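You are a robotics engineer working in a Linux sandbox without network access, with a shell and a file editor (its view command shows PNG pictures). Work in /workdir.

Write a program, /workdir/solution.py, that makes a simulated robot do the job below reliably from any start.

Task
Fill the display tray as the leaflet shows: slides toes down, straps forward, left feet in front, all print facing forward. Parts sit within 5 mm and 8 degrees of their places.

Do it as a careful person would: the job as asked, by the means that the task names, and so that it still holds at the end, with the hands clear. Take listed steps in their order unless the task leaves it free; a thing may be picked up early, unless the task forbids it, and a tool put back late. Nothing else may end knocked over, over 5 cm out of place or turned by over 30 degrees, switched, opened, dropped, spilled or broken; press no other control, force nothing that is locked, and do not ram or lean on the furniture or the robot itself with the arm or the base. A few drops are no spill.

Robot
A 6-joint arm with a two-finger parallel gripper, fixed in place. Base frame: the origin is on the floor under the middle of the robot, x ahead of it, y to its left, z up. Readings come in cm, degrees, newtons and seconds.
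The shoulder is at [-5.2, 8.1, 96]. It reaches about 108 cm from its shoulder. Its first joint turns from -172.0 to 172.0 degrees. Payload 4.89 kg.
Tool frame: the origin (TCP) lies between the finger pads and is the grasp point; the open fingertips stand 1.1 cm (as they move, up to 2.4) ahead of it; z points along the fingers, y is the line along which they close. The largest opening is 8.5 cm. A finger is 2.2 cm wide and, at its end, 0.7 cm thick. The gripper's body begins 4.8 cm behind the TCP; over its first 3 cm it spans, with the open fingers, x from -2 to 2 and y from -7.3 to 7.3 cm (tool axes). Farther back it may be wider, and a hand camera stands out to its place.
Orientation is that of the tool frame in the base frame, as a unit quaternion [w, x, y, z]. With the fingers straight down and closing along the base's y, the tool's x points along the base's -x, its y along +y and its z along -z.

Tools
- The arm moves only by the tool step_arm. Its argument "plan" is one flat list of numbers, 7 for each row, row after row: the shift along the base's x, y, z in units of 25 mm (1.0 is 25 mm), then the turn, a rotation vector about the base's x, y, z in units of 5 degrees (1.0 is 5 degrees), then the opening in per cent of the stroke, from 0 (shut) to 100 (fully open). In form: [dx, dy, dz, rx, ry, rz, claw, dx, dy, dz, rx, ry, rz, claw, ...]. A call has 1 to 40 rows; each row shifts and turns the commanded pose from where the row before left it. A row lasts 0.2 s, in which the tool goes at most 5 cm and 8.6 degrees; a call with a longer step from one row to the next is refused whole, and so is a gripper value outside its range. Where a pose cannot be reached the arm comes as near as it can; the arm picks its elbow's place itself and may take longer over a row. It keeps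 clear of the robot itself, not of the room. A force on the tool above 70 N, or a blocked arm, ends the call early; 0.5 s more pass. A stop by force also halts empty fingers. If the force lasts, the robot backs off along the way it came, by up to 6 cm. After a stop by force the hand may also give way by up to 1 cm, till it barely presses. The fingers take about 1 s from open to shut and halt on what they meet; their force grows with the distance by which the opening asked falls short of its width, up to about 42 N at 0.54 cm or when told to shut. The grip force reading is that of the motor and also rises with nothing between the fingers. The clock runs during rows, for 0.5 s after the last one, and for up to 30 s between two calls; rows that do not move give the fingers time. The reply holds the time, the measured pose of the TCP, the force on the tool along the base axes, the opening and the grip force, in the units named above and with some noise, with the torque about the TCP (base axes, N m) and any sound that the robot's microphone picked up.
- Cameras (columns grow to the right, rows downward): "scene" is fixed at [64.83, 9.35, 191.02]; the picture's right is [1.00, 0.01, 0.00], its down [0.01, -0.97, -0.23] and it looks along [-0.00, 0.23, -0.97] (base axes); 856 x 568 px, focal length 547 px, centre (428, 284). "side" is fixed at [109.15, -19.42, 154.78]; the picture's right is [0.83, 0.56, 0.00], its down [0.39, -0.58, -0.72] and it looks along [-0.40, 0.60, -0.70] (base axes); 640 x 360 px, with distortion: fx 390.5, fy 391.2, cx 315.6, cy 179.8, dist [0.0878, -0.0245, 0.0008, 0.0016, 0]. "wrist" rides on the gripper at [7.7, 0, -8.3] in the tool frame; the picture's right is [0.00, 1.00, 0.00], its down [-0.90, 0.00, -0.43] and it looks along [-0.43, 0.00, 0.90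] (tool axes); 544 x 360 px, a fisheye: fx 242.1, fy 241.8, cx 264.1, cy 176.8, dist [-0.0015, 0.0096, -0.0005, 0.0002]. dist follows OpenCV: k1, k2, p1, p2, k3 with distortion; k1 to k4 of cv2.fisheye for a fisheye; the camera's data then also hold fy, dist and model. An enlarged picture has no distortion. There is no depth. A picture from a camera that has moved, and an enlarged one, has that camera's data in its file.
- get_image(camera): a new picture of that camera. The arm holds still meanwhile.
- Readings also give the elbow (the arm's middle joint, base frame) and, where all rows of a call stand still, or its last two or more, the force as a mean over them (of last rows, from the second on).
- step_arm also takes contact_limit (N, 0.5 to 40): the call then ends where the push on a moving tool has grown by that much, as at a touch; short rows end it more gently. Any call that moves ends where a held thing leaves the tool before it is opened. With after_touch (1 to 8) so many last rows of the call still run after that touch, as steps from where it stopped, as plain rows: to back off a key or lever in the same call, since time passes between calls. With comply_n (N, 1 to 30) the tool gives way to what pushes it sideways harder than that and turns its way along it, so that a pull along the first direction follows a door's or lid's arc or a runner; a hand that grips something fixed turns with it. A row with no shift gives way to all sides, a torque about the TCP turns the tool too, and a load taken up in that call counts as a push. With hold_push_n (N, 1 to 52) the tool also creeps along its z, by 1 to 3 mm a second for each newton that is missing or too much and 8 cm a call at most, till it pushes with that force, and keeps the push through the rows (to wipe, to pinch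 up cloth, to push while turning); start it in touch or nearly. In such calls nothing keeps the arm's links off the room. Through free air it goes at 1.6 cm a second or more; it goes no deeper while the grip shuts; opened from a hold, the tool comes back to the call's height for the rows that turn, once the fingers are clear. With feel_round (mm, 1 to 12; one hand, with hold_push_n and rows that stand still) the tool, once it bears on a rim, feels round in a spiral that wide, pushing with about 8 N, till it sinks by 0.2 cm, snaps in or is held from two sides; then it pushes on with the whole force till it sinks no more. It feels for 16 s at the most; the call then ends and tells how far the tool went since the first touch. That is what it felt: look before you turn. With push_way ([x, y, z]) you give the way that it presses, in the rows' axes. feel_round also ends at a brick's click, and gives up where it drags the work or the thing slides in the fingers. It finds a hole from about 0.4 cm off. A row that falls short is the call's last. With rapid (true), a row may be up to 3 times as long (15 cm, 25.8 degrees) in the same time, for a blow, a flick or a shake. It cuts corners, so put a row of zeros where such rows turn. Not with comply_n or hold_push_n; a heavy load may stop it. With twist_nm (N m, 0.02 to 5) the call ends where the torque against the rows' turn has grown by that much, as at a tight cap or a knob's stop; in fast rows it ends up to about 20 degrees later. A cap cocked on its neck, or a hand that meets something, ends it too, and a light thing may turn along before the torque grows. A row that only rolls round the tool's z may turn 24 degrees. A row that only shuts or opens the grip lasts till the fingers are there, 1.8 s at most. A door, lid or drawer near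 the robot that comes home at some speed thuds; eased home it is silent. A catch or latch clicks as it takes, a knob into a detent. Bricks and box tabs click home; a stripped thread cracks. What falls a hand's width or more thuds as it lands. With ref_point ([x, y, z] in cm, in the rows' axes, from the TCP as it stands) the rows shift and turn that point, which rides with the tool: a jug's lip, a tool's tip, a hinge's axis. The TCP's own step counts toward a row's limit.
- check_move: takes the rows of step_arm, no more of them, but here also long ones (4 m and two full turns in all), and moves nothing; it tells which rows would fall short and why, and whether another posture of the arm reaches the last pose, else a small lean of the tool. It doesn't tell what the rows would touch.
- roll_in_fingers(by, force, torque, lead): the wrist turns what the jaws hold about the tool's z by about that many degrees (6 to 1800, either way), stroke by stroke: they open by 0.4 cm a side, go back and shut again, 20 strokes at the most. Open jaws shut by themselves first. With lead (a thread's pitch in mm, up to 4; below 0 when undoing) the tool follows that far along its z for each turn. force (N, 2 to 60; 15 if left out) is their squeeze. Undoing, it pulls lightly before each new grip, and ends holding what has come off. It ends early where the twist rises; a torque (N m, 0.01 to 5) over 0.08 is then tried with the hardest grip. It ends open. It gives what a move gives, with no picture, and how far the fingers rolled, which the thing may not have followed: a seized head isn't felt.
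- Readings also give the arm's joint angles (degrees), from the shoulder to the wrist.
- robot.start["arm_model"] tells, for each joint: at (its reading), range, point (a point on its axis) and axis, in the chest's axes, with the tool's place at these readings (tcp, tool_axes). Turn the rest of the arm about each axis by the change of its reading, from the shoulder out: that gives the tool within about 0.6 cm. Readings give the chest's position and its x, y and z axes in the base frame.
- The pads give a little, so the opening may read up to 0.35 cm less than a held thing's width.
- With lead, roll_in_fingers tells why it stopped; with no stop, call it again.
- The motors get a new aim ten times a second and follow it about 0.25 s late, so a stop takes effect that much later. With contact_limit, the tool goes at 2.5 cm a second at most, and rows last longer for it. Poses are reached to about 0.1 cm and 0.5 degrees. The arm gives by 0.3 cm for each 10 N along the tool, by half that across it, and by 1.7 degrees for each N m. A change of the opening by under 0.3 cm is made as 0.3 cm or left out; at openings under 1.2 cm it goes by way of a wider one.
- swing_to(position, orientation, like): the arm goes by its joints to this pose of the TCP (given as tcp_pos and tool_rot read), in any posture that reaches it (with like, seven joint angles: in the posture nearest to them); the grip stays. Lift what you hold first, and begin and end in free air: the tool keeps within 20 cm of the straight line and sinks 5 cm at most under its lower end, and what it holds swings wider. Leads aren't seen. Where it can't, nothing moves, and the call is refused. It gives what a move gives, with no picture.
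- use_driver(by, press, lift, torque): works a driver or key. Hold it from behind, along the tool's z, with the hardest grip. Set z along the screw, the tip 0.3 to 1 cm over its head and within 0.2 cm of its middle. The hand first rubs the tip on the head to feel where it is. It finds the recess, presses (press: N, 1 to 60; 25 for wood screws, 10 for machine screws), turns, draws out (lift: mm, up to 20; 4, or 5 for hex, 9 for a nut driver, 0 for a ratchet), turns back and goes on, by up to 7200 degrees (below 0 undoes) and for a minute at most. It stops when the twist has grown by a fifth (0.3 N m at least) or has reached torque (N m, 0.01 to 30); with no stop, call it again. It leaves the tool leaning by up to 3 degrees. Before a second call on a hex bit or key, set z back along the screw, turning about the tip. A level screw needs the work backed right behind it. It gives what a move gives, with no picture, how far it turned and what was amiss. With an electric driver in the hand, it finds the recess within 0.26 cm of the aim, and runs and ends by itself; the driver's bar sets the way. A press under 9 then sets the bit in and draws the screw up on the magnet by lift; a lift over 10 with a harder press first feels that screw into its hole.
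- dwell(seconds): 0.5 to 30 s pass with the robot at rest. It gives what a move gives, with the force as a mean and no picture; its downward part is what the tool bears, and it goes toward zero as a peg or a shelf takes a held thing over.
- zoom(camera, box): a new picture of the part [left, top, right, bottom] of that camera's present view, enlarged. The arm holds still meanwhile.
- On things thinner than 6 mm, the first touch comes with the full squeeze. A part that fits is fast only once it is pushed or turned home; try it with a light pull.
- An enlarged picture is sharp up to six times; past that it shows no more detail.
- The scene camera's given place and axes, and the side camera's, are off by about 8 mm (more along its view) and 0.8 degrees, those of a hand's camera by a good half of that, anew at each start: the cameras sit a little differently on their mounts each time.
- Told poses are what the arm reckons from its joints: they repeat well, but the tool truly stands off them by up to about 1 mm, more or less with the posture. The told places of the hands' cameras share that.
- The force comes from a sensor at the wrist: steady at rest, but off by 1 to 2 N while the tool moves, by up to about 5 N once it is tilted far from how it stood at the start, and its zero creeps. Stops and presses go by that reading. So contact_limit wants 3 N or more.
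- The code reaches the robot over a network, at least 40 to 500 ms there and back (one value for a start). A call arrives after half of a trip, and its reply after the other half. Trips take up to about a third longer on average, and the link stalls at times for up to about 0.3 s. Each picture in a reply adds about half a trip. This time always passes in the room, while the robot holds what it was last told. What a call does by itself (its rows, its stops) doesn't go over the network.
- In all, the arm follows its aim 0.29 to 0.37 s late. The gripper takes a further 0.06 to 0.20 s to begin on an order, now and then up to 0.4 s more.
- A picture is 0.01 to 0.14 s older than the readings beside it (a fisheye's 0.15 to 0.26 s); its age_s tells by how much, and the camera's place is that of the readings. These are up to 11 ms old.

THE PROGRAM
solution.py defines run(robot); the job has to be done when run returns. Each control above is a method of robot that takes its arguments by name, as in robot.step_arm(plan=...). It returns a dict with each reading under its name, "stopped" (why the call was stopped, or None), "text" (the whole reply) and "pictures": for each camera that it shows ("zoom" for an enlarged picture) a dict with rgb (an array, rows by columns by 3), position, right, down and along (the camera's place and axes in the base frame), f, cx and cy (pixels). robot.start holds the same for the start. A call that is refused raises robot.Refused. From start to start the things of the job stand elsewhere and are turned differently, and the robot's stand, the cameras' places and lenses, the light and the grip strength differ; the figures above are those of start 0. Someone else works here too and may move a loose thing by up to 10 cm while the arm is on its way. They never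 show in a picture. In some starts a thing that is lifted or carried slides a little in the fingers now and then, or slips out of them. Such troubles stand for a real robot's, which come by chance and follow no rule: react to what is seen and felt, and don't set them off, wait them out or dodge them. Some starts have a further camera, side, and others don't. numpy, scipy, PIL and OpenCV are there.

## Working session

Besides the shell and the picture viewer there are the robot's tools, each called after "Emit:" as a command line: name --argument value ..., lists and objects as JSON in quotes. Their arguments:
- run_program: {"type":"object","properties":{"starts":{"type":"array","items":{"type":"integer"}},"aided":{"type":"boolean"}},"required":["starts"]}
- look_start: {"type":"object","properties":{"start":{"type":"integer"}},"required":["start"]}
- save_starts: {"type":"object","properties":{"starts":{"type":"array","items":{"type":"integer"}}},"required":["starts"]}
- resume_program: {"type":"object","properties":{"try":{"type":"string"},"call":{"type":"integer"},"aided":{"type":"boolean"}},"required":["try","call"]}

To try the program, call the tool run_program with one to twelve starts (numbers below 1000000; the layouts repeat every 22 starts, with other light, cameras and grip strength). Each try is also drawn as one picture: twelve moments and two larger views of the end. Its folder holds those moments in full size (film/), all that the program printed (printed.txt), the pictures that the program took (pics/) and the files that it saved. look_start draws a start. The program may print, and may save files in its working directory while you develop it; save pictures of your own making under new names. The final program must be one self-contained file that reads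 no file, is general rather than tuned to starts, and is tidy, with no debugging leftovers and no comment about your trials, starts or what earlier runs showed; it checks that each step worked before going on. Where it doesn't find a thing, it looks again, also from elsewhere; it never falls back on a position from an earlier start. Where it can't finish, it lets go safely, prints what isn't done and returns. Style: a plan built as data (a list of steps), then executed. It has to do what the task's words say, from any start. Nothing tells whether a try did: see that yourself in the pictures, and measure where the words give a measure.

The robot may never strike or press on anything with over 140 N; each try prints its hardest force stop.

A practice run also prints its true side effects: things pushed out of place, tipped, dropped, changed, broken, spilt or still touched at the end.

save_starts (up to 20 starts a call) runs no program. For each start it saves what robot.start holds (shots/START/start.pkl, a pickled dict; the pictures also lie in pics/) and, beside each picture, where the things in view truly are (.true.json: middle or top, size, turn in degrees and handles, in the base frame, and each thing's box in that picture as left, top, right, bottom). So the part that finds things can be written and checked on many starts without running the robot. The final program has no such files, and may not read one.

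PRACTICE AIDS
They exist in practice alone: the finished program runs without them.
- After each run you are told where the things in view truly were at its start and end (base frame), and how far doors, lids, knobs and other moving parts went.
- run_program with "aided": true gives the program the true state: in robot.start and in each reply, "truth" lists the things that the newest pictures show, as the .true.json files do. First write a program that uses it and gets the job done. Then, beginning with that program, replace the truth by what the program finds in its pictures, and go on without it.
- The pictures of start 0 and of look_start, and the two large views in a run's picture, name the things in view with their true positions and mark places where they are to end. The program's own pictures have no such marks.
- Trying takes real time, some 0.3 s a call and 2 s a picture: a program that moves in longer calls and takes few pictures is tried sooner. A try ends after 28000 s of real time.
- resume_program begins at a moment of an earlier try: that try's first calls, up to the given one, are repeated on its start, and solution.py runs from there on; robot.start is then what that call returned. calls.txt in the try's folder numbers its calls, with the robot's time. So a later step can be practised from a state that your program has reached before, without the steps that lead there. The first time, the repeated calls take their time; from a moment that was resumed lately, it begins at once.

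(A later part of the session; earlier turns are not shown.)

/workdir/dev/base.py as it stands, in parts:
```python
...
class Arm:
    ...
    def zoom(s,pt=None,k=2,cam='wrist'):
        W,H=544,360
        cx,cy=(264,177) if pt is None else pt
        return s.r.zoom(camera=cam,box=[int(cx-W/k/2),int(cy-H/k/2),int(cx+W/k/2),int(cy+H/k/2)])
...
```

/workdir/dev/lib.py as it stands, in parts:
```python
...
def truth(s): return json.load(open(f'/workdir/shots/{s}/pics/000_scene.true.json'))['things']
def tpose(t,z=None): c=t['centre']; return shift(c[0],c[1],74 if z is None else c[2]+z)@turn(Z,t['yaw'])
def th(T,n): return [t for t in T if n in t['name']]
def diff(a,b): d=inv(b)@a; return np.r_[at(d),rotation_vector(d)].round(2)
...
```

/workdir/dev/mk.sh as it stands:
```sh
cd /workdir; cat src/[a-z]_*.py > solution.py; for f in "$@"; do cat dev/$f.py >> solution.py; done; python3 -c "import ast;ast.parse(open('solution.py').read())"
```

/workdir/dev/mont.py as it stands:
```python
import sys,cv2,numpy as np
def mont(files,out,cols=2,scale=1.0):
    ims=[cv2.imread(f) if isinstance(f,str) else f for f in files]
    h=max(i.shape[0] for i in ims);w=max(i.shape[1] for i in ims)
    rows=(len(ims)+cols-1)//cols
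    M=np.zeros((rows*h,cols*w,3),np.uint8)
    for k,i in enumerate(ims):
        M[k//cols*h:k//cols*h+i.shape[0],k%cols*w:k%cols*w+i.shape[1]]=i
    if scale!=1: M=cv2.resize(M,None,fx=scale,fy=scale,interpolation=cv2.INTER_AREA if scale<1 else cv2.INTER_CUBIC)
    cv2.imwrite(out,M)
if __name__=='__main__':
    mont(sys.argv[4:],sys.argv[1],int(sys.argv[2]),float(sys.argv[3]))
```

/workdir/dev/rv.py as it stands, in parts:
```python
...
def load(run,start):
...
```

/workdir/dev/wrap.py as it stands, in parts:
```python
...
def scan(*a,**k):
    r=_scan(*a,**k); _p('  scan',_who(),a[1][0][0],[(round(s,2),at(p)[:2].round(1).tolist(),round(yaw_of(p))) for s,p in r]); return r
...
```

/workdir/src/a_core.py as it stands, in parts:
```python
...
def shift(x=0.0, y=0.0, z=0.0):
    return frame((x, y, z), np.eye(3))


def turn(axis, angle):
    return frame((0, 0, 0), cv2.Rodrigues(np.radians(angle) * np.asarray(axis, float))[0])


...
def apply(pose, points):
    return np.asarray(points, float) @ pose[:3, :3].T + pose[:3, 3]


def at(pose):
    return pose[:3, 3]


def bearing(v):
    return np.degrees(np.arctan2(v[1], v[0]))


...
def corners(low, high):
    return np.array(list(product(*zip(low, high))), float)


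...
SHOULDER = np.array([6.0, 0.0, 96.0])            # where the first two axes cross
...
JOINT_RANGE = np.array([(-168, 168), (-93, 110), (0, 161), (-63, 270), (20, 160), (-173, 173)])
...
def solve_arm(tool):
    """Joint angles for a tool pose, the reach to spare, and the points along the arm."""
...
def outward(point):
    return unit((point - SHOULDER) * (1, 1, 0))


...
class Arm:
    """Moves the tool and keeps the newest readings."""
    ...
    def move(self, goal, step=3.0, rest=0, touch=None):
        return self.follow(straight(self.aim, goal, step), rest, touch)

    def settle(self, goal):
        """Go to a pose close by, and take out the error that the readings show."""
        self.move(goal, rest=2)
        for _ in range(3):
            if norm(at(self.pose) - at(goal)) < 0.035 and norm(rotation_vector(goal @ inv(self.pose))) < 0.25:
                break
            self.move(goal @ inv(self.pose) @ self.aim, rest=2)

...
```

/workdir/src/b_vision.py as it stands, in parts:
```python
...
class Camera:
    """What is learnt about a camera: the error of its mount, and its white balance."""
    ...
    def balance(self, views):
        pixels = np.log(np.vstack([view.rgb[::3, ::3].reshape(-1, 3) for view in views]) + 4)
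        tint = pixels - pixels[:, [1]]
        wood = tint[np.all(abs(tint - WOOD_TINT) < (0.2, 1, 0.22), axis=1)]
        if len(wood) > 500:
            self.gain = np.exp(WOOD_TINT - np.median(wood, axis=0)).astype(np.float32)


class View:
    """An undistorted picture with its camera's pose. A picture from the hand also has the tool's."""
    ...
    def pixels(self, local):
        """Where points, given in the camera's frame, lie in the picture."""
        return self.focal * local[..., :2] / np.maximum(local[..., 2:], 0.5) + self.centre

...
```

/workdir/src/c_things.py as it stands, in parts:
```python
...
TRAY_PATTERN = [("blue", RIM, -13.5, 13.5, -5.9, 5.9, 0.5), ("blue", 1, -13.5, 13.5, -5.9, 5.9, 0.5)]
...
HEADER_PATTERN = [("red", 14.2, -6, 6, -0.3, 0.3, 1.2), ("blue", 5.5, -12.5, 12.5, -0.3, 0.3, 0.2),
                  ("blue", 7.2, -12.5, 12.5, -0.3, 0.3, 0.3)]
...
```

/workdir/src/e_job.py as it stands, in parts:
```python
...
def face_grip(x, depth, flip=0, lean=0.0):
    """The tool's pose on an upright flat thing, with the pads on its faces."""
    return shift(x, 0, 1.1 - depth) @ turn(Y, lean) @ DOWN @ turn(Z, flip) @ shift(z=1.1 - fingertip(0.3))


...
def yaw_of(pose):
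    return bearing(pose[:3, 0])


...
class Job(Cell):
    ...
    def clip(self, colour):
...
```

View /workdir/v/a.png

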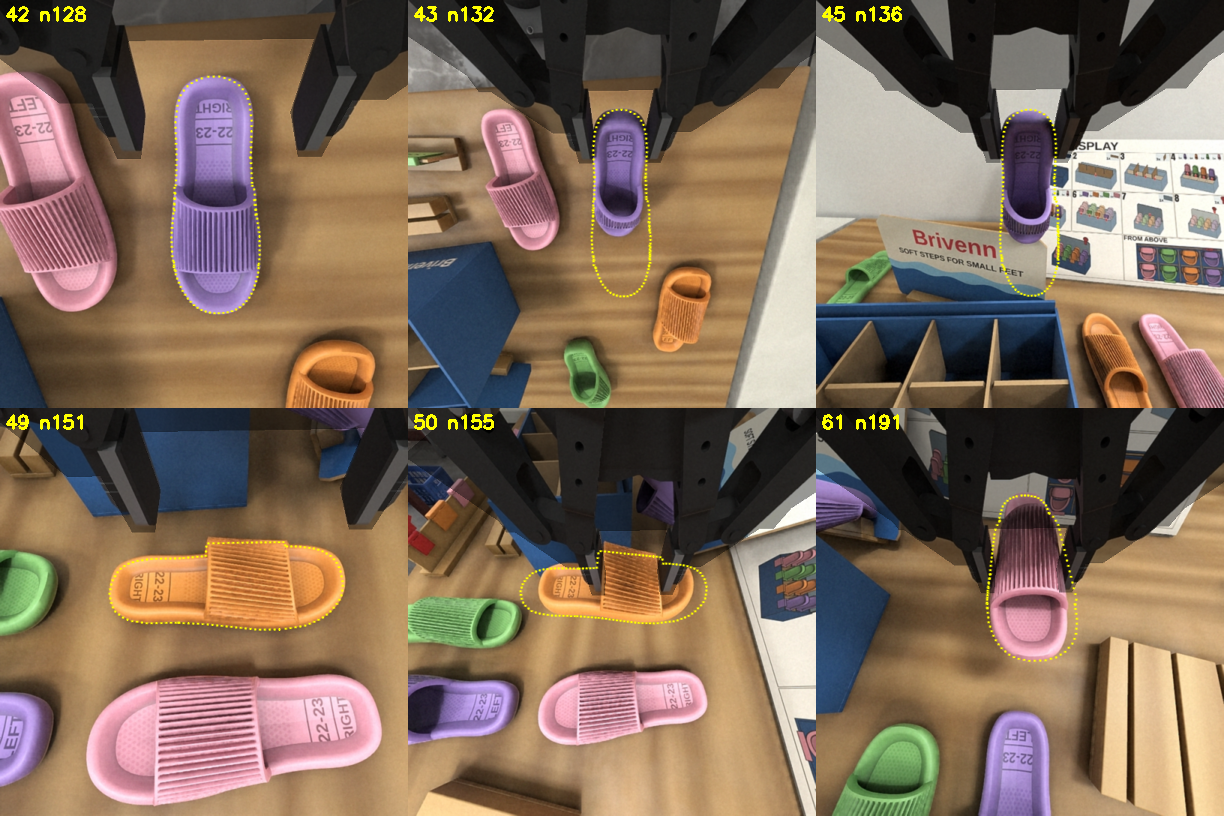

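View /workdir/runs/011_start3/film.png

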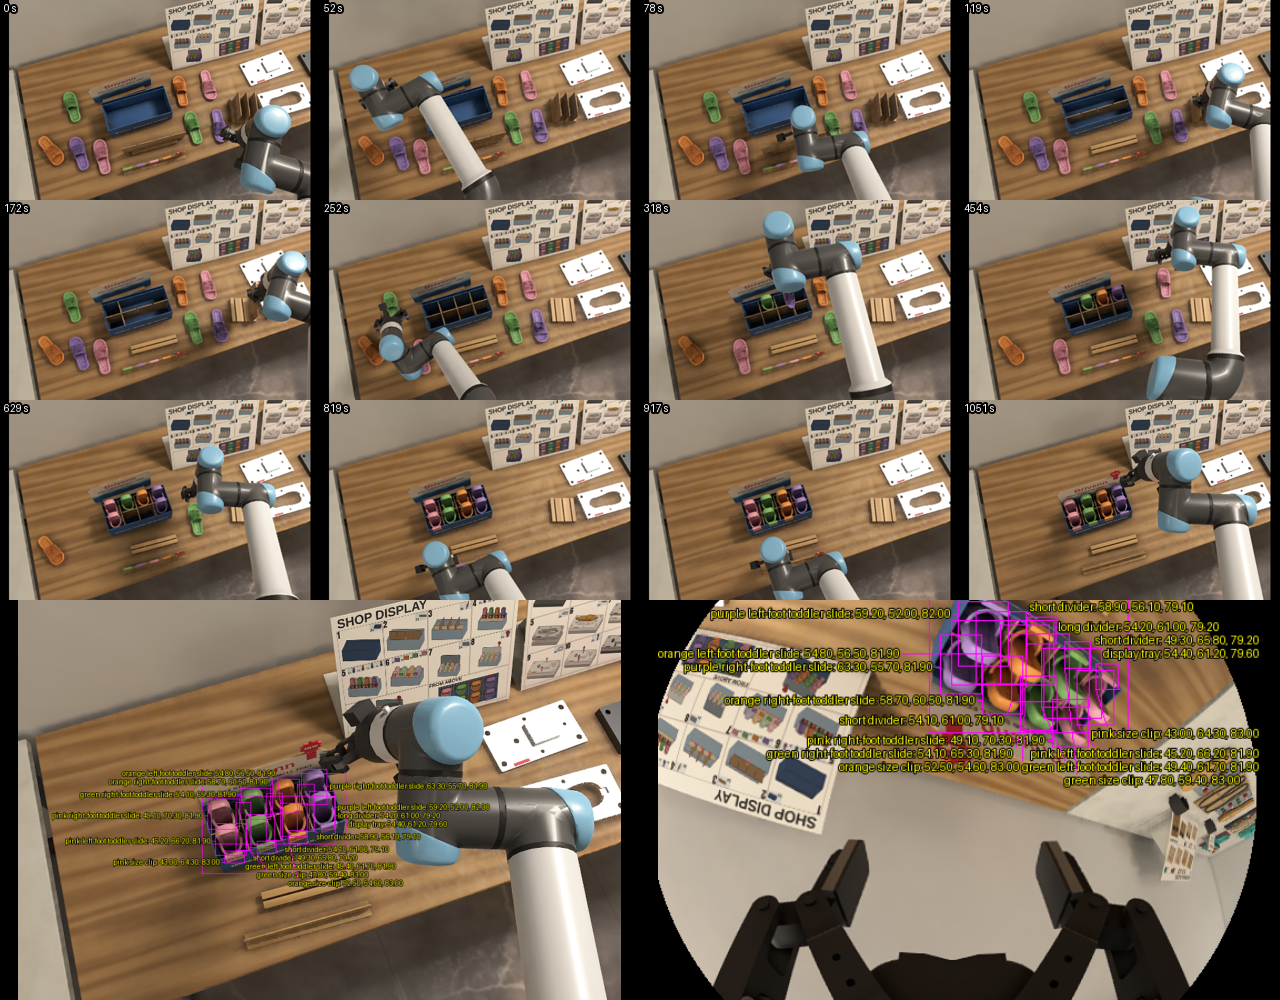

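```bash
cd /workdir && echo START1; grep -v "genexpr\|read_slide" runs/011_start1/log.txt | grep -A100 "STEP long" | cut -c1-150; echo START5;  grep -v "genexpr\|read_slide\|track_tray" runs/011_start5/log.txt | grep -A100 "STEP slide" | cut -c1-150
```

```text
START1
[33 72s] STEP long_divider ()
[37 79s]   scan scan<long_divider line [(0.59, [47.4, 47.1], -43)]
[37 79s]   fit fit<long_divider [17, 18] [ 0.03  0.02  0.    0.    0.   -0.05] 0.92
[39 84s]   fit fit<pinch [19] [-0.   0.1  0.   0.   0.  -0. ] 0.9
[40 87s]   lower g<pinch left -0.03 F [ 0.4 -0.2 -0.2] w 2.48
[41 89s]   grip g<pinch 0.0 -> 0.27
[44 94s]    truth long divider [ 55.2  55.   91.2 -41.    0. ]
[44 94s]   fit fit<track_tray [20] [0.06 0.1  0.   0.   0.   0.07] 0.89
[44 94s]   fit fit<track_tray [20] [-0.01 -0.01  0.    0.    0.   -0.06] 0.73
[49 104s]    STOP stopped in row 17: the force on the tool changed by as much as was ask [1.2, -0.6, 0.2]
[49 104s]   lower g<insert left 5.28 F [ 1.2 -0.6  0.2] w 0.27
[50 106s]   grip g<let_go 2.0 -> 2.0
[53 112s]    truth long divider [ 55.4  55.   84.4 -40.    0. ]
[55 116s]   fit fit<track_tray [21, 22] [-0.1  -0.1   0.    0.    0.   -0.04] 0.8
[55 116s]   fit fit<track_tray [21, 22] [ 0.   -0.05  0.    0.    0.   -0.02] 0.6
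[55 116s]   fit fit<check [21, 22] [-0.1  -0.22  0.03 -2.3  -1.12 -0.86] 0.26
[55 116s] STEP short_divider (1, -6.8)
[59 127s]   scan scan<short_divider line [(0.55, [80.3, 26.5], 35)]
[59 127s]   fit fit<short_divider [23, 24] [ 0.01  0.01  0.    0.    0.   -0.6 ] 0.86
[61 129s]   fit fit<pinch [25] [-0.03 -0.01  0.    0.    0.    0.31] 0.95
[62 133s]   lower g<pinch left 0.15 F [ 0.4  0.  -0.1] w 1.84
[63 135s]   grip g<pinch 0.0 -> 0.27
[67 142s]    truth display tray [ 40.6  69.3  79.6 -48.    0. ]
[67 142s]    truth long divider [ 40.5  69.1  84.4 -49.    0. ]
[67 142s]    truth pink left-foot [ 31.3  58.6  76.4 -39.    0. ]
[67 142s]    truth purple right-f [ 24.7  66.2  76.4 -45.    0. ]
[67 142s]   fit fit<track_tray [26] [0.01 0.25 0.   0.   0.   0.62] 0.06
[67 142s]   fit fit<track_tray [26] [ 0.02 -0.07  0.    0.    0.    0.37] 0.07
[67 142s] TROUBLE ('the tray has moved',) _tinit<insert
[67 142s] END cpu 14
START5
[124 276s] STEP slide ('right',)
[128 290s]   fit fit<take_slide [42] [0.04 0.13 0.   0.   0.   0.27] 0.7
[129 294s]   lower g<take_slide left 0.02 F [-0.8  1.5  1.8] w 6.05
[130 296s]   grip g<take_slide 0.0 -> 2.48
[132 298s]    truth purple right-f [ 18.7  64.7  82.3 -47.    0. ]
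[132 298s]   fit fit<slide_in_hand [43] [ 0.02  0.52 -0.17  0.47  0.07  0.42] 0.99
[134 307s]    truth purple right-f [ 49.5  49.  102.  134.   45. ]
[136 311s]    truth purple right-f [ 56.6  48.7  97.4 133.   90. ]
[136 311s]   fit fit<slide_in_hand [45] [ 0.    0.5  -0.25  0.52  0.01  0.56] 0.95
[141 323s]    STOP stopped in row 23: the force on the tool changed by as much as was ask [0.1, 2.9, 2.0]
[141 323s]   lower g<slide left 0.59 F [0.1 2.9 2. ] w 2.48
[142 325s]   grip g<let_go 5.8 -> 5.79
[145 330s]    truth purple right-f [ 56.7  48.8  81.9 133.   90. ]
[147 335s]   fit fit<check [46, 47] [ 0.03 -0.    0.03  2.8   0.9  -0.51] 0.33
[147 335s] STEP slide ('right',)
[151 345s]   fit fit<take_slide [49] [0.16 0.06 0.   0.   0.   0.77] 0.44
[152 349s]   lower g<take_slide left -0.07 F [0.1 0.5 1.1] w 7.81
[153 352s]   grip g<take_slide 0.0 -> 3.2
[154 353s]    STOP stopped in row 3: the held thing left the tool; the commanded pose is  [1.0, 0.4, 0.1]
[155 353s]    truth orange right-f [ 65.9  43.7  81.9 -40.   65. ]
[155 353s]   fit fit<slide_in_hand [50] [-0.06  0.28  0.02 -0.74 -0.02 -0.76] 0.02
[157 358s]    truth orange right-f [ 89.7  27.6  81.4 -32.   65. ]
[157 358s]   fit fit<slide_in_hand [51] [ 0.    0.21 -0.02 -0.6  -0.    0.12] 0.03
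[158 360s]    STOP stopped in row 2: the force on the tool changed by as much as was aske [1.0, 0.5, 2.0]
[158 360s]   lower g<lay_ready left 5.36 F [1.  0.5 2. ] w 0.83
[159 362s]   grip g<let_go 7.8 -> 7.84
[162 369s]    truth orange right-f [ 87.4  25.9  76.4 -39.    0. ]
[164 377s]   fit fit<take_slide [53] [ 0.1   0.08  0.    0.    0.   -0.13] 0.47
[165 381s]    STOP stopped in row 12: the force on the tool changed by as much as was ask [1.2, 3.0, 1.6]
[165 381s]   lower g<take_slide left 0.52 F [1.2 3.  1.6] w 6.05
[165 381s] TROUBLE ('the fingers met something over the slide',) _tinit<take_slide
[165 381s] END cpu 19
```

```bash
cd /workdir && grep -v "genexpr\|read_slide\|track_tray\|let_go\|take_slide \[" runs/011_start3/log.txt | grep -A300 "STEP slide" | sed 's/stopped in row//; s/the force on the tool changed by as much as was as.*\[/touch [/' | cut -c1-120
```

```text
[124 241s] STEP slide ('right',)
[129 255s]   lower g<take_slide left -0.02 F [ 0.8 -0.7 -1.4] w 6.0
[130 257s]   grip g<take_slide 0.0 -> 2.79
[132 259s]    truth green right-fo [ 44.3  89.3  82.4 -41.    0. ]
[132 259s]   fit fit<slide_in_hand [43] [-0.04  0.15 -0.1  -0.05 -0.2   0.59] 0.98
[134 268s]    truth green right-fo [ 51.5  60.6 102.2 135.   45. ]
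[136 270s]    truth green right-fo [ 53.9  65.1  97.7 135.   90. ]
[136 270s]   fit fit<slide_in_hand [45] [-0.07  0.01 -0.03  0.05 -0.25  0.6 ] 0.95
[140 280s]   lower g<slide left 0.23 F [ 0.7 -0.1  1.2] w 2.79
[144 286s]    truth green right-fo [ 54.   65.2  81.9 134.   90. ]
[146 290s]   fit fit<check [46, 47] [-0.02 -0.21 -0.01  1.42 -1.69 -0.36] 0.41
[146 290s] STEP slide ('right',)
[151 305s]   lower g<take_slide left 0.13 F [ 0.7 -0.5 -2. ] w 6.0
[152 308s]   grip g<take_slide 0.0 -> 2.76
[154 309s]    truth purple right-f [ 27.9  75.4  82.3 -40.    0. ]
[154 309s]   fit fit<slide_in_hand [50] [ 0.05  0.22 -0.28 -0.87 -0.06 -0.51] 0.94
[156 318s]    truth purple right-f [ 56.6  56.2 101.5 134.   52. ]
[158 321s]    truth purple right-f [ 63.4  55.6  97.7 134.   90. ]
[158 321s]   fit fit<slide_in_hand [52] [ 0.05  0.16 -0.34 -0.59 -0.17 -1.05] 0.89
[163 332s]    STOP  23: touch [1.0, -0.1, -0.3]
[163 332s]   lower g<slide left 0.29 F [ 1.  -0.1 -0.3] w 2.76
[167 338s]    truth purple right-f [ 63.2  55.6  81.9 134.   90. ]
[169 342s]   fit fit<check [53, 54] [ 0.06 -0.07  0.1   2.24 -0.02  1.54] 0.43
[169 342s] STEP slide ('right',)
[174 356s]   lower g<take_slide left -0.11 F [ 0.2 -0.5  0.4] w 7.59
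[175 358s]   grip g<take_slide 0.0 -> 3.81
[177 359s]    truth orange right-f [ 72.5  48.4  82.3 -56.    0. ]
[177 359s]   fit fit<slide_in_hand [57] [ 0.   -0.1   0.    0.13  0.   -0.01] 0.14
[179 363s]    truth orange right-f [ 90.3  31.2  81.3 -40.    0. ]
[179 363s]   fit fit<slide_in_hand [58] [ 0.   -0.11  0.    0.15  0.   -0.03] 0.15
[180 366s]   lower g<lay_ready left -0.07 F [ 0.1 -0.6  2.6] w 3.69
[184 375s]    truth orange right-f [ 90.4  31.2  76.4 -40.    0. ]
[187 386s]   lower g<take_slide left -0.13 F [ 1.2 -0.8 -1.5] w 6.0
[188 387s]   grip g<take_slide 0.0 -> 2.85
[190 389s]    truth orange right-f [ 90.5  31.3  82.3 -40.    0. ]
[190 389s]   fit fit<slide_in_hand [61] [ 0.03  0.06  0.19 -0.75 -0.09 -0.44] 0.91
[193 399s]    truth orange right-f [ 54.   58.3 102.  134.   45. ]
[195 402s]    truth orange right-f [ 58.5  60.4  97.4 134.   90. ]
[195 402s]   fit fit<slide_in_hand [63] [ 0.03  0.09 -0.15  1.04 -0.14 -0.23] 0.9
[200 414s]    STOP  23: touch [1.2, -0.1, -0.3]
[200 414s]   lower g<slide left 0.23 F [ 1.2 -0.1 -0.3] w 2.76
[204 420s]    truth orange right-f [ 58.6  60.4  81.9 134.   90. ]
[206 423s]   fit fit<check [64, 65] [-0.01 -0.33  0.05  0.15 -2.25 -1.62] 0.54
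[206 423s] STEP slide ('right',)
[211 433s]   lower g<take_slide left 0.07 F [ 0.3  0.2 -0.4] w 7.56
[212 435s]   grip g<take_slide 0.0 -> 3.75
[214 436s]    truth pink right-foo [ 81.   38.7  82.2 126.    1. ]
[214 436s]   fit fit<slide_in_hand [68] [-0.01 -0.13  0.    0.24 -0.01  0.15] 0.14
[216 442s]    truth pink right-foo [ 81.2  40.2  81.3 -63.    1. ]
[216 442s]   fit fit<slide_in_hand [69] [-0.01 -0.08  0.    0.11 -0.01  0.08] 0.14
[217 445s]   lower g<lay_ready left 0.14 F [-0.4 -0.3  2.6] w 3.63
[221 454s]    truth pink right-foo [ 81.1  40.3  76.4 -61.    0. ]
[224 466s]   lower g<take_slide left 0.22 F [ 1.3 -0.7 -1.6] w 6.03
[225 468s]   grip g<take_slide 0.0 -> 2.79
[227 469s]    truth pink right-foo [ 81.3  40.3  82.4 -61.    0. ]
[227 469s]   fit fit<slide_in_hand [72] [-0.01  0.15 -0.09 -0.84 -0.11 -0.02] 0.95
[230 479s]    truth pink right-foo [ 49.2  63.3 102.  135.   45. ]
[232 483s]    truth pink right-foo [ 49.2  70.3  97.7 135.   90. ]
[232 483s]   fit fit<slide_in_hand [74] [ 0.    0.03  0.02 -1.77 -0.15  0.  ] 0.96
[237 494s]   lower g<slide left 0.31 F [ 0.9 -0.5  2.1] w 2.76
[241 500s]    truth pink right-foo [ 49.1  70.2  81.9 135.   90. ]
[243 503s]   fit fit<check [75, 76] [ 0.08 -0.48  0.2   1.92 -0.16 -2.62] 0.42
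[243 503s] STEP slide ('left',)
[248 514s]   lower g<take_slide left 0.03 F [-0.4  0.3  2. ] w 6.0
[249 516s]   grip g<take_slide 0.0 -> 2.79
[251 517s]    truth purple left-fo [ 65.   26.6  82.4 124.    0. ]
[251 517s]   fit fit<slide_in_hand [79] [-0.01  0.47 -0.21  0.93 -0.01  0.07] 0.96
[253 521s]    truth purple left-fo [ 56.2  55.8 102.  133.   45. ]
[255 524s]    truth purple left-fo [ 59.2  51.7  97.4 134.   90. ]
[255 524s]   fit fit<slide_in_hand [81] [ 0.    0.37 -0.21  0.7  -0.09 -0.49] 0.73
[260 536s]    STOP  23: touch [1.6, 0.1, -0.1]
[260 536s]   lower g<slide left 0.53 F [ 1.6  0.1 -0.1] w 2.76
[264 542s]    truth purple left-fo [ 59.2  51.9  81.9 134.   90. ]
[266 546s]   fit fit<check [82, 83] [ 0.15 -0.12  0.12  3.49  2.65  0.15] 0.35
[266 546s] STEP slide ('left',)
[271 562s]   lower g<take_slide left 0.00 F [ 0.9  0.1 -2. ] w 6.0
[272 564s]   grip g<take_slide 0.0 -> 2.79
[274 565s]    truth pink left-foot [ 31.   66.1  82.4 -46.    1. ]
[274 565s]   fit fit<slide_in_hand [86] [-0.13  0.36  0.05 -0.12 -0.02  1.17] 0.99
[276 573s]    truth pink left-foot [ 49.   63.  101.8 135.   45. ]
[278 576s]    truth pink left-foot [ 45.   66.2  97.3 134.   90. ]
[278 576s]   fit fit<slide_in_hand [88] [-0.14  0.26  0.19 -0.07  0.01  1.02] 0.83
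[283 588s]    STOP  23: touch [1.6, 0.5, -0.7]
[283 588s]   lower g<slide left 0.49 F [ 1.6  0.5 -0.7] w 2.79
[287 594s]    truth pink left-foot [ 45.2  66.2  81.9 135.   90. ]
[289 598s]   fit fit<check [89, 90] [-0.02 -0.03  0.18  3.29  2.29 -0.31] 0.31
[289 598s] STEP slide ('left',)
[294 612s]   lower g<take_slide left -0.13 F [0.6 0.2 0.7] w 7.65
[295 613s]   grip g<take_slide 0.0 -> 3.81
[297 615s]    truth green left-foo [ 59.3  36.3  82.3 -49.    0. ]
[297 615s]   fit fit<slide_in_hand [93] [ 0.01 -0.09  0.    0.14  0.   -0.07] 0.14
[299 616s]    truth green left-foo [ 63.4  37.   81.3 -57.    0. ]
[299 616s]   fit fit<slide_in_hand [94] [ 0.01 -0.09  0.    0.12  0.01 -0.1 ] 0.14
[300 620s]    STOP  10: touch [0.6, 0.3, 0.6]
[300 620s]   lower g<lay_ready left -0.01 F [0.6 0.3 0.6] w 3.72
[304 629s]    truth green left-foo [ 63.4  37.1  76.4 -56.    0. ]
[307 641s]   lower g<take_slide left 0.02 F [ 1.  -0.5 -1.6] w 6.03
[308 643s]   grip g<take_slide 0.0 -> 2.79
[310 644s]    truth green left-foo [ 63.5  37.5  82.4 -57.    0. ]
[310 644s]   fit fit<slide_in_hand [97] [ 0.    0.38  0.05  0.03 -0.02 -0.45] 0.96
[313 654s]    truth green left-foo [ 51.2  61.  101.8 134.   45. ]
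[315 657s]    truth green left-foo [ 49.5  61.8  97.3 134.   90. ]
[315 657s]   fit fit<slide_in_hand [99] [-0.    0.33  0.19  1.61  0.09 -0.28] 0.81
[320 668s]    STOP  23: touch [0.6, 0.9, -0.4]
[320 668s]   lower g<slide left 0.50 F [ 0.6  0.9 -0.4] w 2.76
[324 674s]    truth green left-foo [ 49.6  61.7  81.9 134.   90. ]
[326 678s]   fit fit<check [100, 101] [ 0.18 -0.1   0.1   2.69  0.16  1.27] 0.28
[326 678s] STEP slide ('left',)
[331 688s]   lower g<take_slide left -0.03 F [0.8 0.4 0. ] w 7.59
[332 691s]   grip g<take_slide 0.0 -> 3.69
[334 692s]    truth orange left-fo [ 23.7  86.8  82.2 160.    0. ]
[334 692s]   fit fit<slide_in_hand [104] [ 0.02  0.25 -0.02 -0.85  0.01 -0.22] 0.15
[336 698s]    truth orange left-fo [ 24.5  85.5  81.2 -12.    0. ]
[336 698s]   fit fit<slide_in_hand [105] [ 0.04  0.27 -0.02 -0.9   0.03 -0.39] 0.17
[337 701s]    STOP  10: touch [0.2, 0.4, 0.7]
[337 701s]   lower g<lay_ready left 0.04 F [0.2 0.4 0.7] w 3.69
[341 710s]    truth orange left-fo [ 24.5  85.5  76.4 -12.    0. ]
[344 721s]   lower g<take_slide left 0.11 F [ 1.1  0.  -1. ] w 6.0
[345 723s]   grip g<take_slide 0.0 -> 2.85
[347 725s]    truth orange left-fo [ 24.5  85.6  82.4 -12.    1. ]
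[347 725s]   fit fit<slide_in_hand [108] [-0.16  0.21  0.17 -1.4  -0.11  1.76] 0.89
[350 735s]    truth orange left-fo [ 53.9  58.2 101.9 134.   45. ]
[352 738s]    truth orange left-fo [ 54.7  56.5  97.5 133.   90. ]
[352 738s]   fit fit<slide_in_hand [110] [-0.19  0.25 -0.18 -0.75 -0.01  1.69] 0.78
[357 747s]    STOP  12: touch [1.0, 0.7, -3.1]
[357 747s]   lower g<slide left 6.56 F [ 1.   0.7 -3.1] w 2.76
[361 753s]    truth orange left-fo [ 54.7  56.4  81.9 135.   90. ]
[363 757s]   fit fit<check [111, 112] [-0.28 -0.15  0.01  1.31  0.   -0.28] 0.37
[363 757s] STEP clip ('pink',)
[365 761s]   scan scan<clip pink [(0.98, [38.7, 45.3], -50)]
[367 766s]   scan scan<clip pink [(0.93, [38.4, 45.4], -47)]
[367 766s]   fit fit<clip [113, 114] [ 0.12  0.    0.    0.    0.   -1.02] 0.9
[369 771s]   fit fit<pinch [115] [-0.04 -0.04  0.    0.    0.    0.04] 0.86
[370 774s]   lower g<pinch left 0.12 F [ 0.5  0.6 -0.1] w 2.43
[371 776s]   grip g<pinch 0.0 -> 0.72
[374 781s]    truth pink size clip [ 42.9  64.2  87.3 -46.    0. ]
[374 781s]   fit fit<clip [116] [-0.01  0.   -0.04  0.   -0.18  0.  ] 0.83
[380 788s]   lower g<clip left 0.17 F [0.1 0.8 0. ] w 0.72
[385 795s]    STOP  5: touch [0.5, 0.6, 0.4]
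[385 795s]   lower g<clip left 1.17 F [0.5 0.6 0.4] w 0.72
[389 802s]    truth display tray [ 54.3  61.2  79.6 -46.    0. ]
[389 802s]    truth long divider [ 54.1  61.   79.2 -46.    1. ]
[389 802s]    truth pink size clip [ 43.   64.3  83.  -46.    0. ]
[391 805s]   fit fit<check [118, 119] [-0.    0.06  0.01 -2.38 -0.2   0.29] 0.62
[391 805s] STEP clip ('green',)
[393 808s]   scan scan<clip green [(1.0, [31.1, 53.5], -50)]
[395 813s]   scan scan<clip green [(0.95, [31.1, 53.6], -47)]
[395 813s]   fit fit<clip [120, 121] [ 0.13 -0.04  0.    0.    0.   -0.77] 0.79
[397 819s]   fit fit<pinch [122] [-0.04 -0.04  0.    0.    0.   -0.18] 0.88
[398 822s]   lower g<pinch left 0.23 F [0.  0.6 0.5] w 2.37
[399 824s]   grip g<pinch 0.0 -> 0.72
[402 828s]    truth green size cli [ 47.7  59.4  87.2 -46.    0. ]
[402 828s]   fit fit<clip [123] [-0.14 -0.01 -0.05  0.    0.46  0.  ] 0.77
[408 835s]   lower g<clip left 0.19 F [0.1 0.6 0.1] w 0.72
[413 842s]    STOP  5: touch [0.5, 0.5, -0.1]
[413 842s]   lower g<clip left 1.19 F [ 0.5  0.5 -0.1] w 0.72
[417 849s]    truth green size cli [ 47.7  59.4  83.  -46.    0. ]
[419 853s]   fit fit<check [125, 126] [ 0.05  0.13 -0.04 -2.4   0.85  1.07] 0.56
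[419 853s] STEP clip ('orange',)
[421 856s]   scan scan<clip orange [(0.99, [42.0, 41.1], -50)]
[423 861s]   scan scan<clip orange [(0.92, [42.0, 41.2], -47)]
[423 861s]   fit fit<clip [127, 128] [ 0.16 -0.03  0.    0.    0.   -0.47] 0.83
[425 868s]   fit fit<pinch [129] [-0.02 -0.07  0.    0.    0.   -0.14] 0.94
[426 871s]   lower g<pinch left 0.03 F [0.2 0.7 0.2] w 2.4
[427 873s]   grip g<pinch 0.0 -> 0.72
[430 878s]    truth orange size cl [ 52.4  54.6  87.2 -46.    0. ]
[430 878s]   fit fit<clip [130] [-0.04  0.01 -0.09  0.   -0.05  0.  ] 0.7
[436 884s]   lower g<clip left 0.06 F [0.  0.5 0.5] w 0.72
[441 892s]    STOP  5: touch [0.2, 0.5, 0.4]
[441 892s]   lower g<clip left 1.21 F [0.2 0.5 0.4] w 0.72
[445 898s]    truth orange size cl [ 52.4  54.6  83.  -46.    0. ]
[447 902s]   fit fit<check [132, 133] [ 0.01  0.08  0.04 -1.44  0.09  0.31] 0.61
[447 902s] STEP clip ('purple',)
[449 906s]   scan scan<clip purple [(0.82, [34.8, 49.3], -50)]
[451 911s]   scan scan<clip purple [(0.87, [34.7, 49.4], -47)]
[451 911s]   fit fit<clip [134, 135] [-0.08 -0.04  0.    0.    0.   -0.87] 0.66
[453 917s]   fit fit<pinch [136] [ 0.04 -0.06  0.    0.    0.   -0.1 ] 0.74
[454 920s]   lower g<pinch left 0.01 F [0.2 0.6 0.3] w 2.4
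[455 922s]   grip g<pinch 0.0 -> 0.72
[458 926s]   fit fit<clip [137] [ 0.06  0.01  0.01  0.   -0.49  0.  ] 0.85
[464 933s]   lower g<clip left 0.06 F [0.  0.8 0.1] w 0.72
[469 941s]   lower g<clip left 0.09 F [0.4 0.5 2.6] w 0.72
[473 948s]    truth purple left-fo [ 59.2  52.   82.  135.   85. ]
[475 952s]   fit fit<check [139, 140] [-0.14  0.2  -0.35 -0.34 -0.45 -0.21] 0.61
[475 952s] STEP header ()
[479 961s]   scan scan<header red [(1.13, [59.3, 71.4], -43)]
[479 961s]   fit fit<header [141, 142] [ 0.33  0.3  -0.05  1.47 -0.   -0.13] 0.86
[481 965s]   fit fit<pinch [143] [-0.   -0.02  0.    0.    0.   -0.05] 0.99
[482 968s]   lower g<pinch left 0.08 F [0.4 0.3 0.4] w 2.97
[483 970s]   grip g<pinch 0.0 -> 0.27
[487 976s]   lower g<header left 0.04 F [0.5 0.  0.1] w 0.27
[492 983s]   lower g<header left 0.11 F [0.  0.7 0.3] w 0.27
[497 992s]    STOP  13: touch [0.2, 0.4, 1.6]
[497 992s]   lower g<header left 4.63 F [0.2 0.4 1.6] w 0.33
[503 1002s]   fit fit<check [145, 146] [ 0.15 -0.05 -0.02 -0.2   0.07  0.08] 0.81
[503 1002s] STEP clip ('red',)
[505 1006s]   scan scan<clip red [(1.58, [45.8, 37.0], -50)]
[507 1011s]   scan scan<clip red [(1.44, [45.8, 37.0], -41)]
[507 1011s]   fit fit<clip [147, 148] [-0.07 -0.04  0.    0.    0.   -6.36] 0.72
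[509 1017s]   fit fit<pinch [149] [-0.02 -0.07  0.    0.    0.   -0.31] 0.93
[510 1020s]   lower g<pinch left 0.13 F [0.5 0.5 0.2] w 2.43
[511 1022s]   grip g<pinch 0.0 -> 0.33
[514 1027s]   fit fit<clip [150] [ 0.05 -0.02 -0.    0.   -0.08  0.  ] 0.64
[515 1027s]   fit fit<clip [150] [ 0.   -0.04  0.   -0.    0.   -0.05] 0.98
[520 1034s]   lower g<clip left 0.15 F [0.4 0.4 0.4] w 0.33
[525 1041s]   lower g<clip left 0.18 F [0.2 0.2 0.5] w 0.33
[531 1051s]   fit fit<check [152, 153] [ 0.01  0.16 -0.18  1.5  -0.05  0.02] 0.89
[531 1051s] END cpu 36
```

```bash
cd /workdir && ls shots | tr '\n' ' '; cat dev/ds.py; cat > dev/t12.py <<'EOF'
exec(open('/workdir/dev/lib.py').read())
import pickle
out={}
for s in range(20):
    st=pickle.load(open(f'/workdir/shots/{s}/start.pkl','rb')); T=truth(s)
    tray=tpose(th(T,'tray')[0]); cam=Camera(); v=View(st['pictures']['scene'],cam); cam.balance([v])
    (sc,t2),=scan([v],TRAY_PATTERN,at(tray),6,yaw_of(tray)+np.arange(-4,5,2),0.3)
    (sc,h),=scan([v],HEADER_PATTERN,apply(tray,(0,13,0)),14,yaw_of(tray)+np.arange(-40,40,2),0.3)
    L=th(T,'long'); L=tpose(L[0]) if L else tray
    R=lambda p: norm((at(p)-SHOULDER)[:2])
    out[s]=(tray,h,L)
    print(s,'tray r %.1f yaw-rel %.0f'%(R(tray),yaw_of(tray)+90-bearing(outward(at(tray)))),'| header %.2f r %.1f yaw-rel %.0f'%(sc,R(h),yaw_of(h)+90-bearing(outward(at(h)))),diff(h,tray)[[0,1,5]].round(1),'| long',diff(L,tray)[[0,1,5]].round(1),'tray err',diff(t2,tray)[:2].round(1))
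pickle.dump(out,open('/workdir/dev/lay.pkl','wb'))
EOF
python3 dev/t12.py
```

```text
0 1 10 11 12 13 14 15 16 17 18 19 2 3 4 5 6 7 8 9 import sys,pickle,glob,cv2,numpy as np
sys.path.insert(0,'/workdir/dev'); sys.path.insert(0,'/workdir')
from mont import mont
np.set_printoptions(suppress=True,linewidth=200,precision=3)
STARTS=[1,2,3,6,7,9,12,16]
def data(s): return pickle.load(open(f'/workdir/runs/009_start{s}/data.pkl','rb'))
def bgr(p): return np.ascontiguousarray(p['rgb'][::-1,::-1,::-1])
0 tray r 74.1 yaw-rel 4 | header 0.88 r 90.8 yaw-rel -15 [ -0.7  16.7 -18. ] | long [ -2.9 -11.2   5. ] tray err [0.9 0.6]
1 tray r 74.2 yaw-rel 2 | header 0.91 r 87.4 yaw-rel -16 [  1.3  13.2 -18. ] | long [ -0.9 -11.4  -2. ] tray err [0.6 0. ]
2 tray r 77.3 yaw-rel -9 | header 1.10 r 89.6 yaw-rel -20 [ -2.9  12.  -10. ] | long [ -1.5 -12.3  -5. ] tray err [-1.8 -0.7]
3 tray r 77.7 yaw-rel -9 | header 1.11 r 88.6 yaw-rel -7 [-4.9 10.2  4. ] | long [  2.9 -15.2  -2. ] tray err [-0.9 -1.2]
4 tray r 77.8 yaw-rel -14 | header 0.98 r 93.3 yaw-rel -22 [-9.6 13.4 -4. ] | long [ 1.5 -9.6  0. ] tray err [-0.   0.9]
5 tray r 68.6 yaw-rel -10 | header 1.17 r 86.3 yaw-rel -29 [ -5.3  16.9 -18. ] | long [  0.5 -11.2  -4. ] tray err [0.3 0.9]
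6 tray r 87.4 yaw-rel -15 | header 1.11 r 101.5 yaw-rel -1 [-2.7 13.9 14. ] | long [  1.5 -15.    2. ] tray err [0.3 0.3]
7 tray r 86.6 yaw-rel -6 | header 0.82 r 92.7 yaw-rel -5 [ 0.   6.1 -0. ] | long [  0.8 -12.4  -8. ] tray err [0.  0.3]
8 tray r 72.9 yaw-rel -26 | header 1.10 r 87.5 yaw-rel -20 [-1.6 15.4  2. ] | long [  4.1 -12.4  15. ] tray err [-0.6  1.2]
9 tray r 75.6 yaw-rel 3 | header 1.21 r 88.5 yaw-rel -6 [-3.6 13.1 -6. ] | long [ -3.  -13.5   2. ] tray err [-1.2  0.9]
10 tray r 80.0 yaw-rel -13 | header 0.98 r 88.3 yaw-rel -13 [-2.7  7.9  0. ] | long [ -0.3 -13.9   2. ] tray err [-2.8  1. ]
11 tray r 73.3 yaw-rel -7 | header 1.07 r 92.0 yaw-rel -29 [ -1.9  18.6 -22. ] | long [  0.6 -11.4  -2. ] tray err [-0.9 -0.3]
12 tray r 75.3 yaw-rel -13 | header 0.97 r 87.7 yaw-rel -22 [-9.8 10.1 -4. ] | long [  0.5 -10.5   1. ] tray err [ 0.6 -0.3]
13 tray r 76.2 yaw-rel -7 | header 1.11 r 90.0 yaw-rel -1 [-1.9 13.7  6. ] | long [  0.3 -12.5  16. ] tray err [-0.9 -0.9]
14 tray r 83.1 yaw-rel -6 | header 1.18 r 92.6 yaw-rel -15 [  0.3   9.6 -10. ] | long [  0.5 -12.7   9. ] tray err [ 0.6 -1.2]
15 tray r 85.7 yaw-rel -0 | header 1.14 r 96.6 yaw-rel 2 [-9.9 10.4  8. ] | long [ -3.2 -11.2   5. ] tray err [-0.3 -1.5]
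16 tray r 71.9 yaw-rel -5 | header 1.21 r 87.6 yaw-rel -12 [-8.  14.8 -2. ] | long [ -1.2 -14.1  -1. ] tray err [-0.9  1.2]
17 tray r 73.2 yaw-rel -12 | header 1.05 r 86.9 yaw-rel -30 [ -6.4  12.6 -16. ] | long [  0.6 -14.4  -1. ] tray err [ 1.5 -0. ]
18 tray r 72.7 yaw-rel -6 | header 1.09 r 85.0 yaw-rel -12 [-1.6 12.3 -6. ] | long [ -0.8 -15.3  -7. ] tray err [1.5 0.6]
19 tray r 75.7 yaw-rel -9 | header 1.25 r 88.3 yaw-rel -1 [-2.9 12.3  8. ] | long [  2.7 -12.3  10. ] tray err [0.9 0. ]
```

```bash
cd /workdir && cat > dev/t13.py <<'EOF'
exec(open('/workdir/dev/lib.py').read())
import pickle
lay=pickle.load(open('/workdir/dev/lay.pkl','rb'))
def spare(t):
    q,l,_=solve_arm(t); return l if np.all((q>=JOINT_RANGE[:,0])&(q<=JOINT_RANGE[:,1])) else -50
def best(poses,grips):
    r=[(min(spare(p@g) for p in poses),k) for k,g in grips.items()]; return max(r)
for s in (2,3,4,10,14,15,7,6):
    tray,h,L=lay[s]
    st=apply(inv(tray)@L,corners((-10,-2,0),(10,2,0))); gap=-st[:,1].max()-6.1
    H=lambda y,z,t: tray@shift(0,y,z)@turn(X,t)@shift(z=16.55)
    ent=[H(5.6,9.3,0),H(5.6,11.7,4),H(6.3,16.3,7)]
    S=lambda z,t: tray@shift(10.1,5.6,22.2+z)@turn(X,t)@shift(z=2.2)
    es=[S(-1.0,0),S(0.8,4)]
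    out=f'{s} gap {gap:.1f} '
    for nm,poses,gr in (('hdr0',ent,{(0,0,f):face_grip(0,2.8,f) for f in (0,180)}),('hdr',ent,{(x,l,f):face_grip(x,2.8,f,l) for x in (-6,-3,0,3,6) for l in (-45,-30,-15,0,15,30,45) for f in (0,180)}),('star0',es,{(0,0,f):face_grip(0,-1.4,f) for f in (0,180)}),('star',es,{(0,l,f):face_grip(0,-1.4,f,l) for l in (-45,-30,-15,0,15,30,45) for f in (0,180)})):
        b=best(poses,gr); out+=f'| {nm} {b[0]:.1f} {b[1]} '
    print(out)
EOF
python3 dev/t13.py
```

```text
2 gap 3.3 | hdr0 4.8 (0, 0, 180) | hdr 7.6 (-6, 45, 180) | star0 5.0 (0, 0, 180) | star 5.1 (0, 15, 180) 
3 gap 6.7 | hdr0 4.4 (0, 0, 180) | hdr 7.0 (-6, 45, 180) | star0 4.6 (0, 0, 180) | star 4.6 (0, -45, 180) 
4 gap 1.4 | hdr0 4.4 (0, 0, 180) | hdr 8.3 (-3, 45, 180) | star0 5.3 (0, 0, 180) | star 6.6 (0, 45, 180) 
10 gap 5.5 | hdr0 2.3 (0, 0, 180) | hdr 6.0 (-3, 45, 180) | star0 3.1 (0, 0, 180) | star 4.2 (0, 45, 180) 
14 gap 3.0 | hdr0 -0.7 (0, 0, 180) | hdr 1.2 (-6, 45, 180) | star0 -0.9 (0, 0, 180) | star -0.2 (0, -45, 180) 
15 gap 2.2 | hdr0 -3.2 (0, 0, 180) | hdr -1.9 (6, -45, 180) | star0 -4.3 (0, 0, 180) | star -1.8 (0, -45, 180) 
7 gap 2.9 | hdr0 -4.1 (0, 0, 180) | hdr -2.3 (-6, 45, 180) | star0 -4.4 (0, 0, 180) | star -3.6 (0, -45, 180) 
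6 gap 6.5 | hdr0 -4.7 (0, 0, 180) | hdr -0.3 (0, 45, 180) | star0 -3.5 (0, 0, 180) | star -1.2 (0, 45, 180) 
```

```bash
cd /workdir && cat > dev/jam1.py <<'EOF'

def run(robot):
    np.set_printoptions(suppress=True,precision=2)
    arm=Arm(robot); arm.gap=0; print('start',at(arm.pose),arm.force)
    r=robot.zoom(camera='wrist',box=[130,60,400,330])
    t=lambda r:[(x['name'][:8],x['centre'],x['yaw']) for x in r['truth'] if 'tray' in x['name'] or 'long' in x['name']]
    print(t(r))
    r=robot.step_arm(plan=[0,0,0,0,0,0,0]*4,hold_push_n=6,feel_round=3)
    print(r['stopped'],r['tcp_pos'],r['wrist_force'],r['clock']); print(r['text'][:900])
    r=robot.zoom(camera='wrist',box=[130,60,400,330]); print(t(r))
EOF
sh dev/mk.sh jam1
```

```text
(no output)
```

Emit:
resume_program --try "runs/011_start1" --call 49 --aided true

```text
start 1: the program ran to its end; ended at 123 s after 3 calls; force stops 0; side effects: show long is still touched; picture: runs/012_start1/film.png
truly, at the start (base frame, cm): display tray middle [55.4, 55.3, 79.6], turned -40.0 degrees; long divider middle [47.4, 47.1, 79.2], turned -42.0 degrees; short divider middle [80.2, 26.5, 79.2], turned 35.0 degrees; short divider middle [82.3, 23.7, 79.2], turned 35.0 degrees; short divider middle [84.3, 20.8, 79.2], turned 35.0 degrees; pink left-foot toddler slide middle [31.5, 58.6, 76.4], turned -42.0 degrees; pink right-foot toddler slide middle [80.7, 39.0, 76.4], turned 141.0 degrees; pink size clip middle [42.2, 41.6, 77.1], turned -49.0 degrees; green left-foot toddler slide middle [61.4, 31.1, 76.4], turned -44.0 degrees; green right-foot toddler slide middle [52.2, 84.3, 76.4], turned -37.0 degrees; green size clip middle [34.9, 49.9, 77.1], turned -49.0 degrees; orange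 left-foot toddler slide middle [32.7, 84.6, 76.4], turned 123.0 degrees; orange right-foot toddler slide middle [74.2, 44.5, 76.4], turned -43.0 degrees; orange size clip middle [45.8, 37.5, 77.1], turned -49.0 degrees; purple left-foot toddler slide middle [68.6, 26.2, 76.4], turned 136.0 degrees; purple right-foot toddler slide middle [25.0, 66.2, 76.4], turned -47.0 degrees
truly, at the end (base frame, cm): display tray middle [55.3, 55.0, 79.6], turned -40.0 degrees; long divider middle [55.3, 54.8, 84.3], turned -40.0 degrees; short divider middle [80.2, 26.5, 79.2], turned 35.0 degrees; short divider middle [82.3, 23.7, 79.2], turned 35.0 degrees; short divider middle [84.3, 20.8, 79.2], turned 35.0 degrees; pink left-foot toddler slide middle [31.5, 58.6, 76.4], turned -42.0 degrees; pink right-foot toddler slide middle [80.7, 39.0, 76.4], turned 141.0 degrees; pink size clip middle [42.2, 41.6, 77.1], turned -49.0 degrees; green left-foot toddler slide middle [61.4, 31.1, 76.4], turned -44.0 degrees; green right-foot toddler slide middle [52.2, 84.3, 76.4], turned -37.0 degrees; green size clip middle [34.9, 49.9, 77.1], turned -49.0 degrees; orange left-foot toddler slide middle [32.7, 84.6, 76.4], turned 123.0 degrees; orange right-foot toddler slide middle [74.2, 44.5, 76.4], turned -43.0 degrees; orange size clip middle [45.8, 37.5, 77.1], turned -49.0 degrees; purple left-foot toddler slide middle [68.6, 26.2, 76.4], turned 136.0 degrees; purple right-foot toddler slide middle [25.0, 66.2, 76.4], turned -47.0 degrees
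start [57.93 52.86 89.01] [ 1.2 -0.6  0.2]
[('display ', [55.4, 55.2, 79.7], -40.0), ('long div', [55.4, 55.0, 84.4], -40.0)]
None [57.87, 52.56, 88.79] [4.0, -0.4, 6.6] 122.2
clock: 122.2
tcp_pos: [57.87, 52.56, 88.79]
tool_rot: [0.003, 0.342, 0.94, 0.002]
wrist_force: [4.0, -0.4, 6.6]
mean force: [0.74, -0.23, 5.45]
moment: [0.12, 0.15, -0.14]
width: 0.32
gripper_force: 29.7
joint angles: [35.0, 39.1, 0.0, 75.2, 114.5, 90.1, 74.9]
elbow: [27.5, 15.92, 128.99]
joints allow a turn about the tool's z of: [100.0, -250.0]
the tool went since the first touch: [-0.05, -0.28, -0.21]
chest position: [-0.0, -0.01, 96.0]
chest axes: [[1.0, 0.0, 0.0], [0.0, 1.0, 0.0001], [0.0, -0.0001, 1.0]]
[('display ', [55.3, 55.0, 79.6], -40.0), ('long div', [55.3, 54.8, 84.3], -40.0)]
```

```bash
cd /workdir && cat > dev/jam1.py <<'EOF'

def run(robot):
    np.set_printoptions(suppress=True,precision=2)
    arm=Arm(robot); arm.gap=0; p0=arm.pose; ty=turn(Z,-40.3)[:3,1]; tx=turn(Z,-40.3)[:3,0]
    def t():
        r=robot.zoom(camera='wrist',box=[200,130,330,260]); a,b=[[x for x in r['truth'] if n in x['name']][0] for n in ('tray','long')]
        d=np.array(b['centre'])-a['centre']; return a['centre'],a['yaw'],round(d@tx,2),round(d@ty,2),round(d[2],2)
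    for dy in (0.1,0,-0.05,-0.1,-0.15,-0.2,-0.25,-0.3,-0.35,-0.4,-0.5):
        up=shift(*(dy*ty+0.5*Z))@p0
        arm.move(shift(z=at(up)[2]-at(arm.aim)[2])@arm.aim); arm.settle(up)
        ok=arm.move(shift(z=-1.6)@arm.aim,step=.5,touch=5)
        d=at(arm.pose)-at(p0)
        print(dy,ok,round(d@ty,2),round(d[2],2),arm.force,t())
EOF
sh dev/mk.sh jam1; python3 - <<'EOF'
import sys; sys.argv=['x']
exec(open('/workdir/dev/rv.py').read().split("if __name__")[0])
D,view=load(11,1); tray=D['views'][6]['tray']
ims=[]
for k,x in ((2,13.4),(2,-13.4),(4,13.4),(4,-13.4),(5,13.4),(5,-13.4)):
    v=view(k); T=D['views'][17]['tray']; c=v.pixels(apply(inv(v.pose)@T,(x,-.35,5.5))).astype(int); c=np.clip(c,50,490)
    ims.append(cv2.resize(np.clip(v.rgb[c[1]-50:c[1]+50,c[0]-50:c[0]+50,::-1]*2.2,0,255).astype(np.uint8)[::-1,::-1],None,fx=3,fy=3,interpolation=cv2.INTER_CUBIC))
mont(ims,'/workdir/v/a.png',3)
EOF
```

```text
(no output)
```

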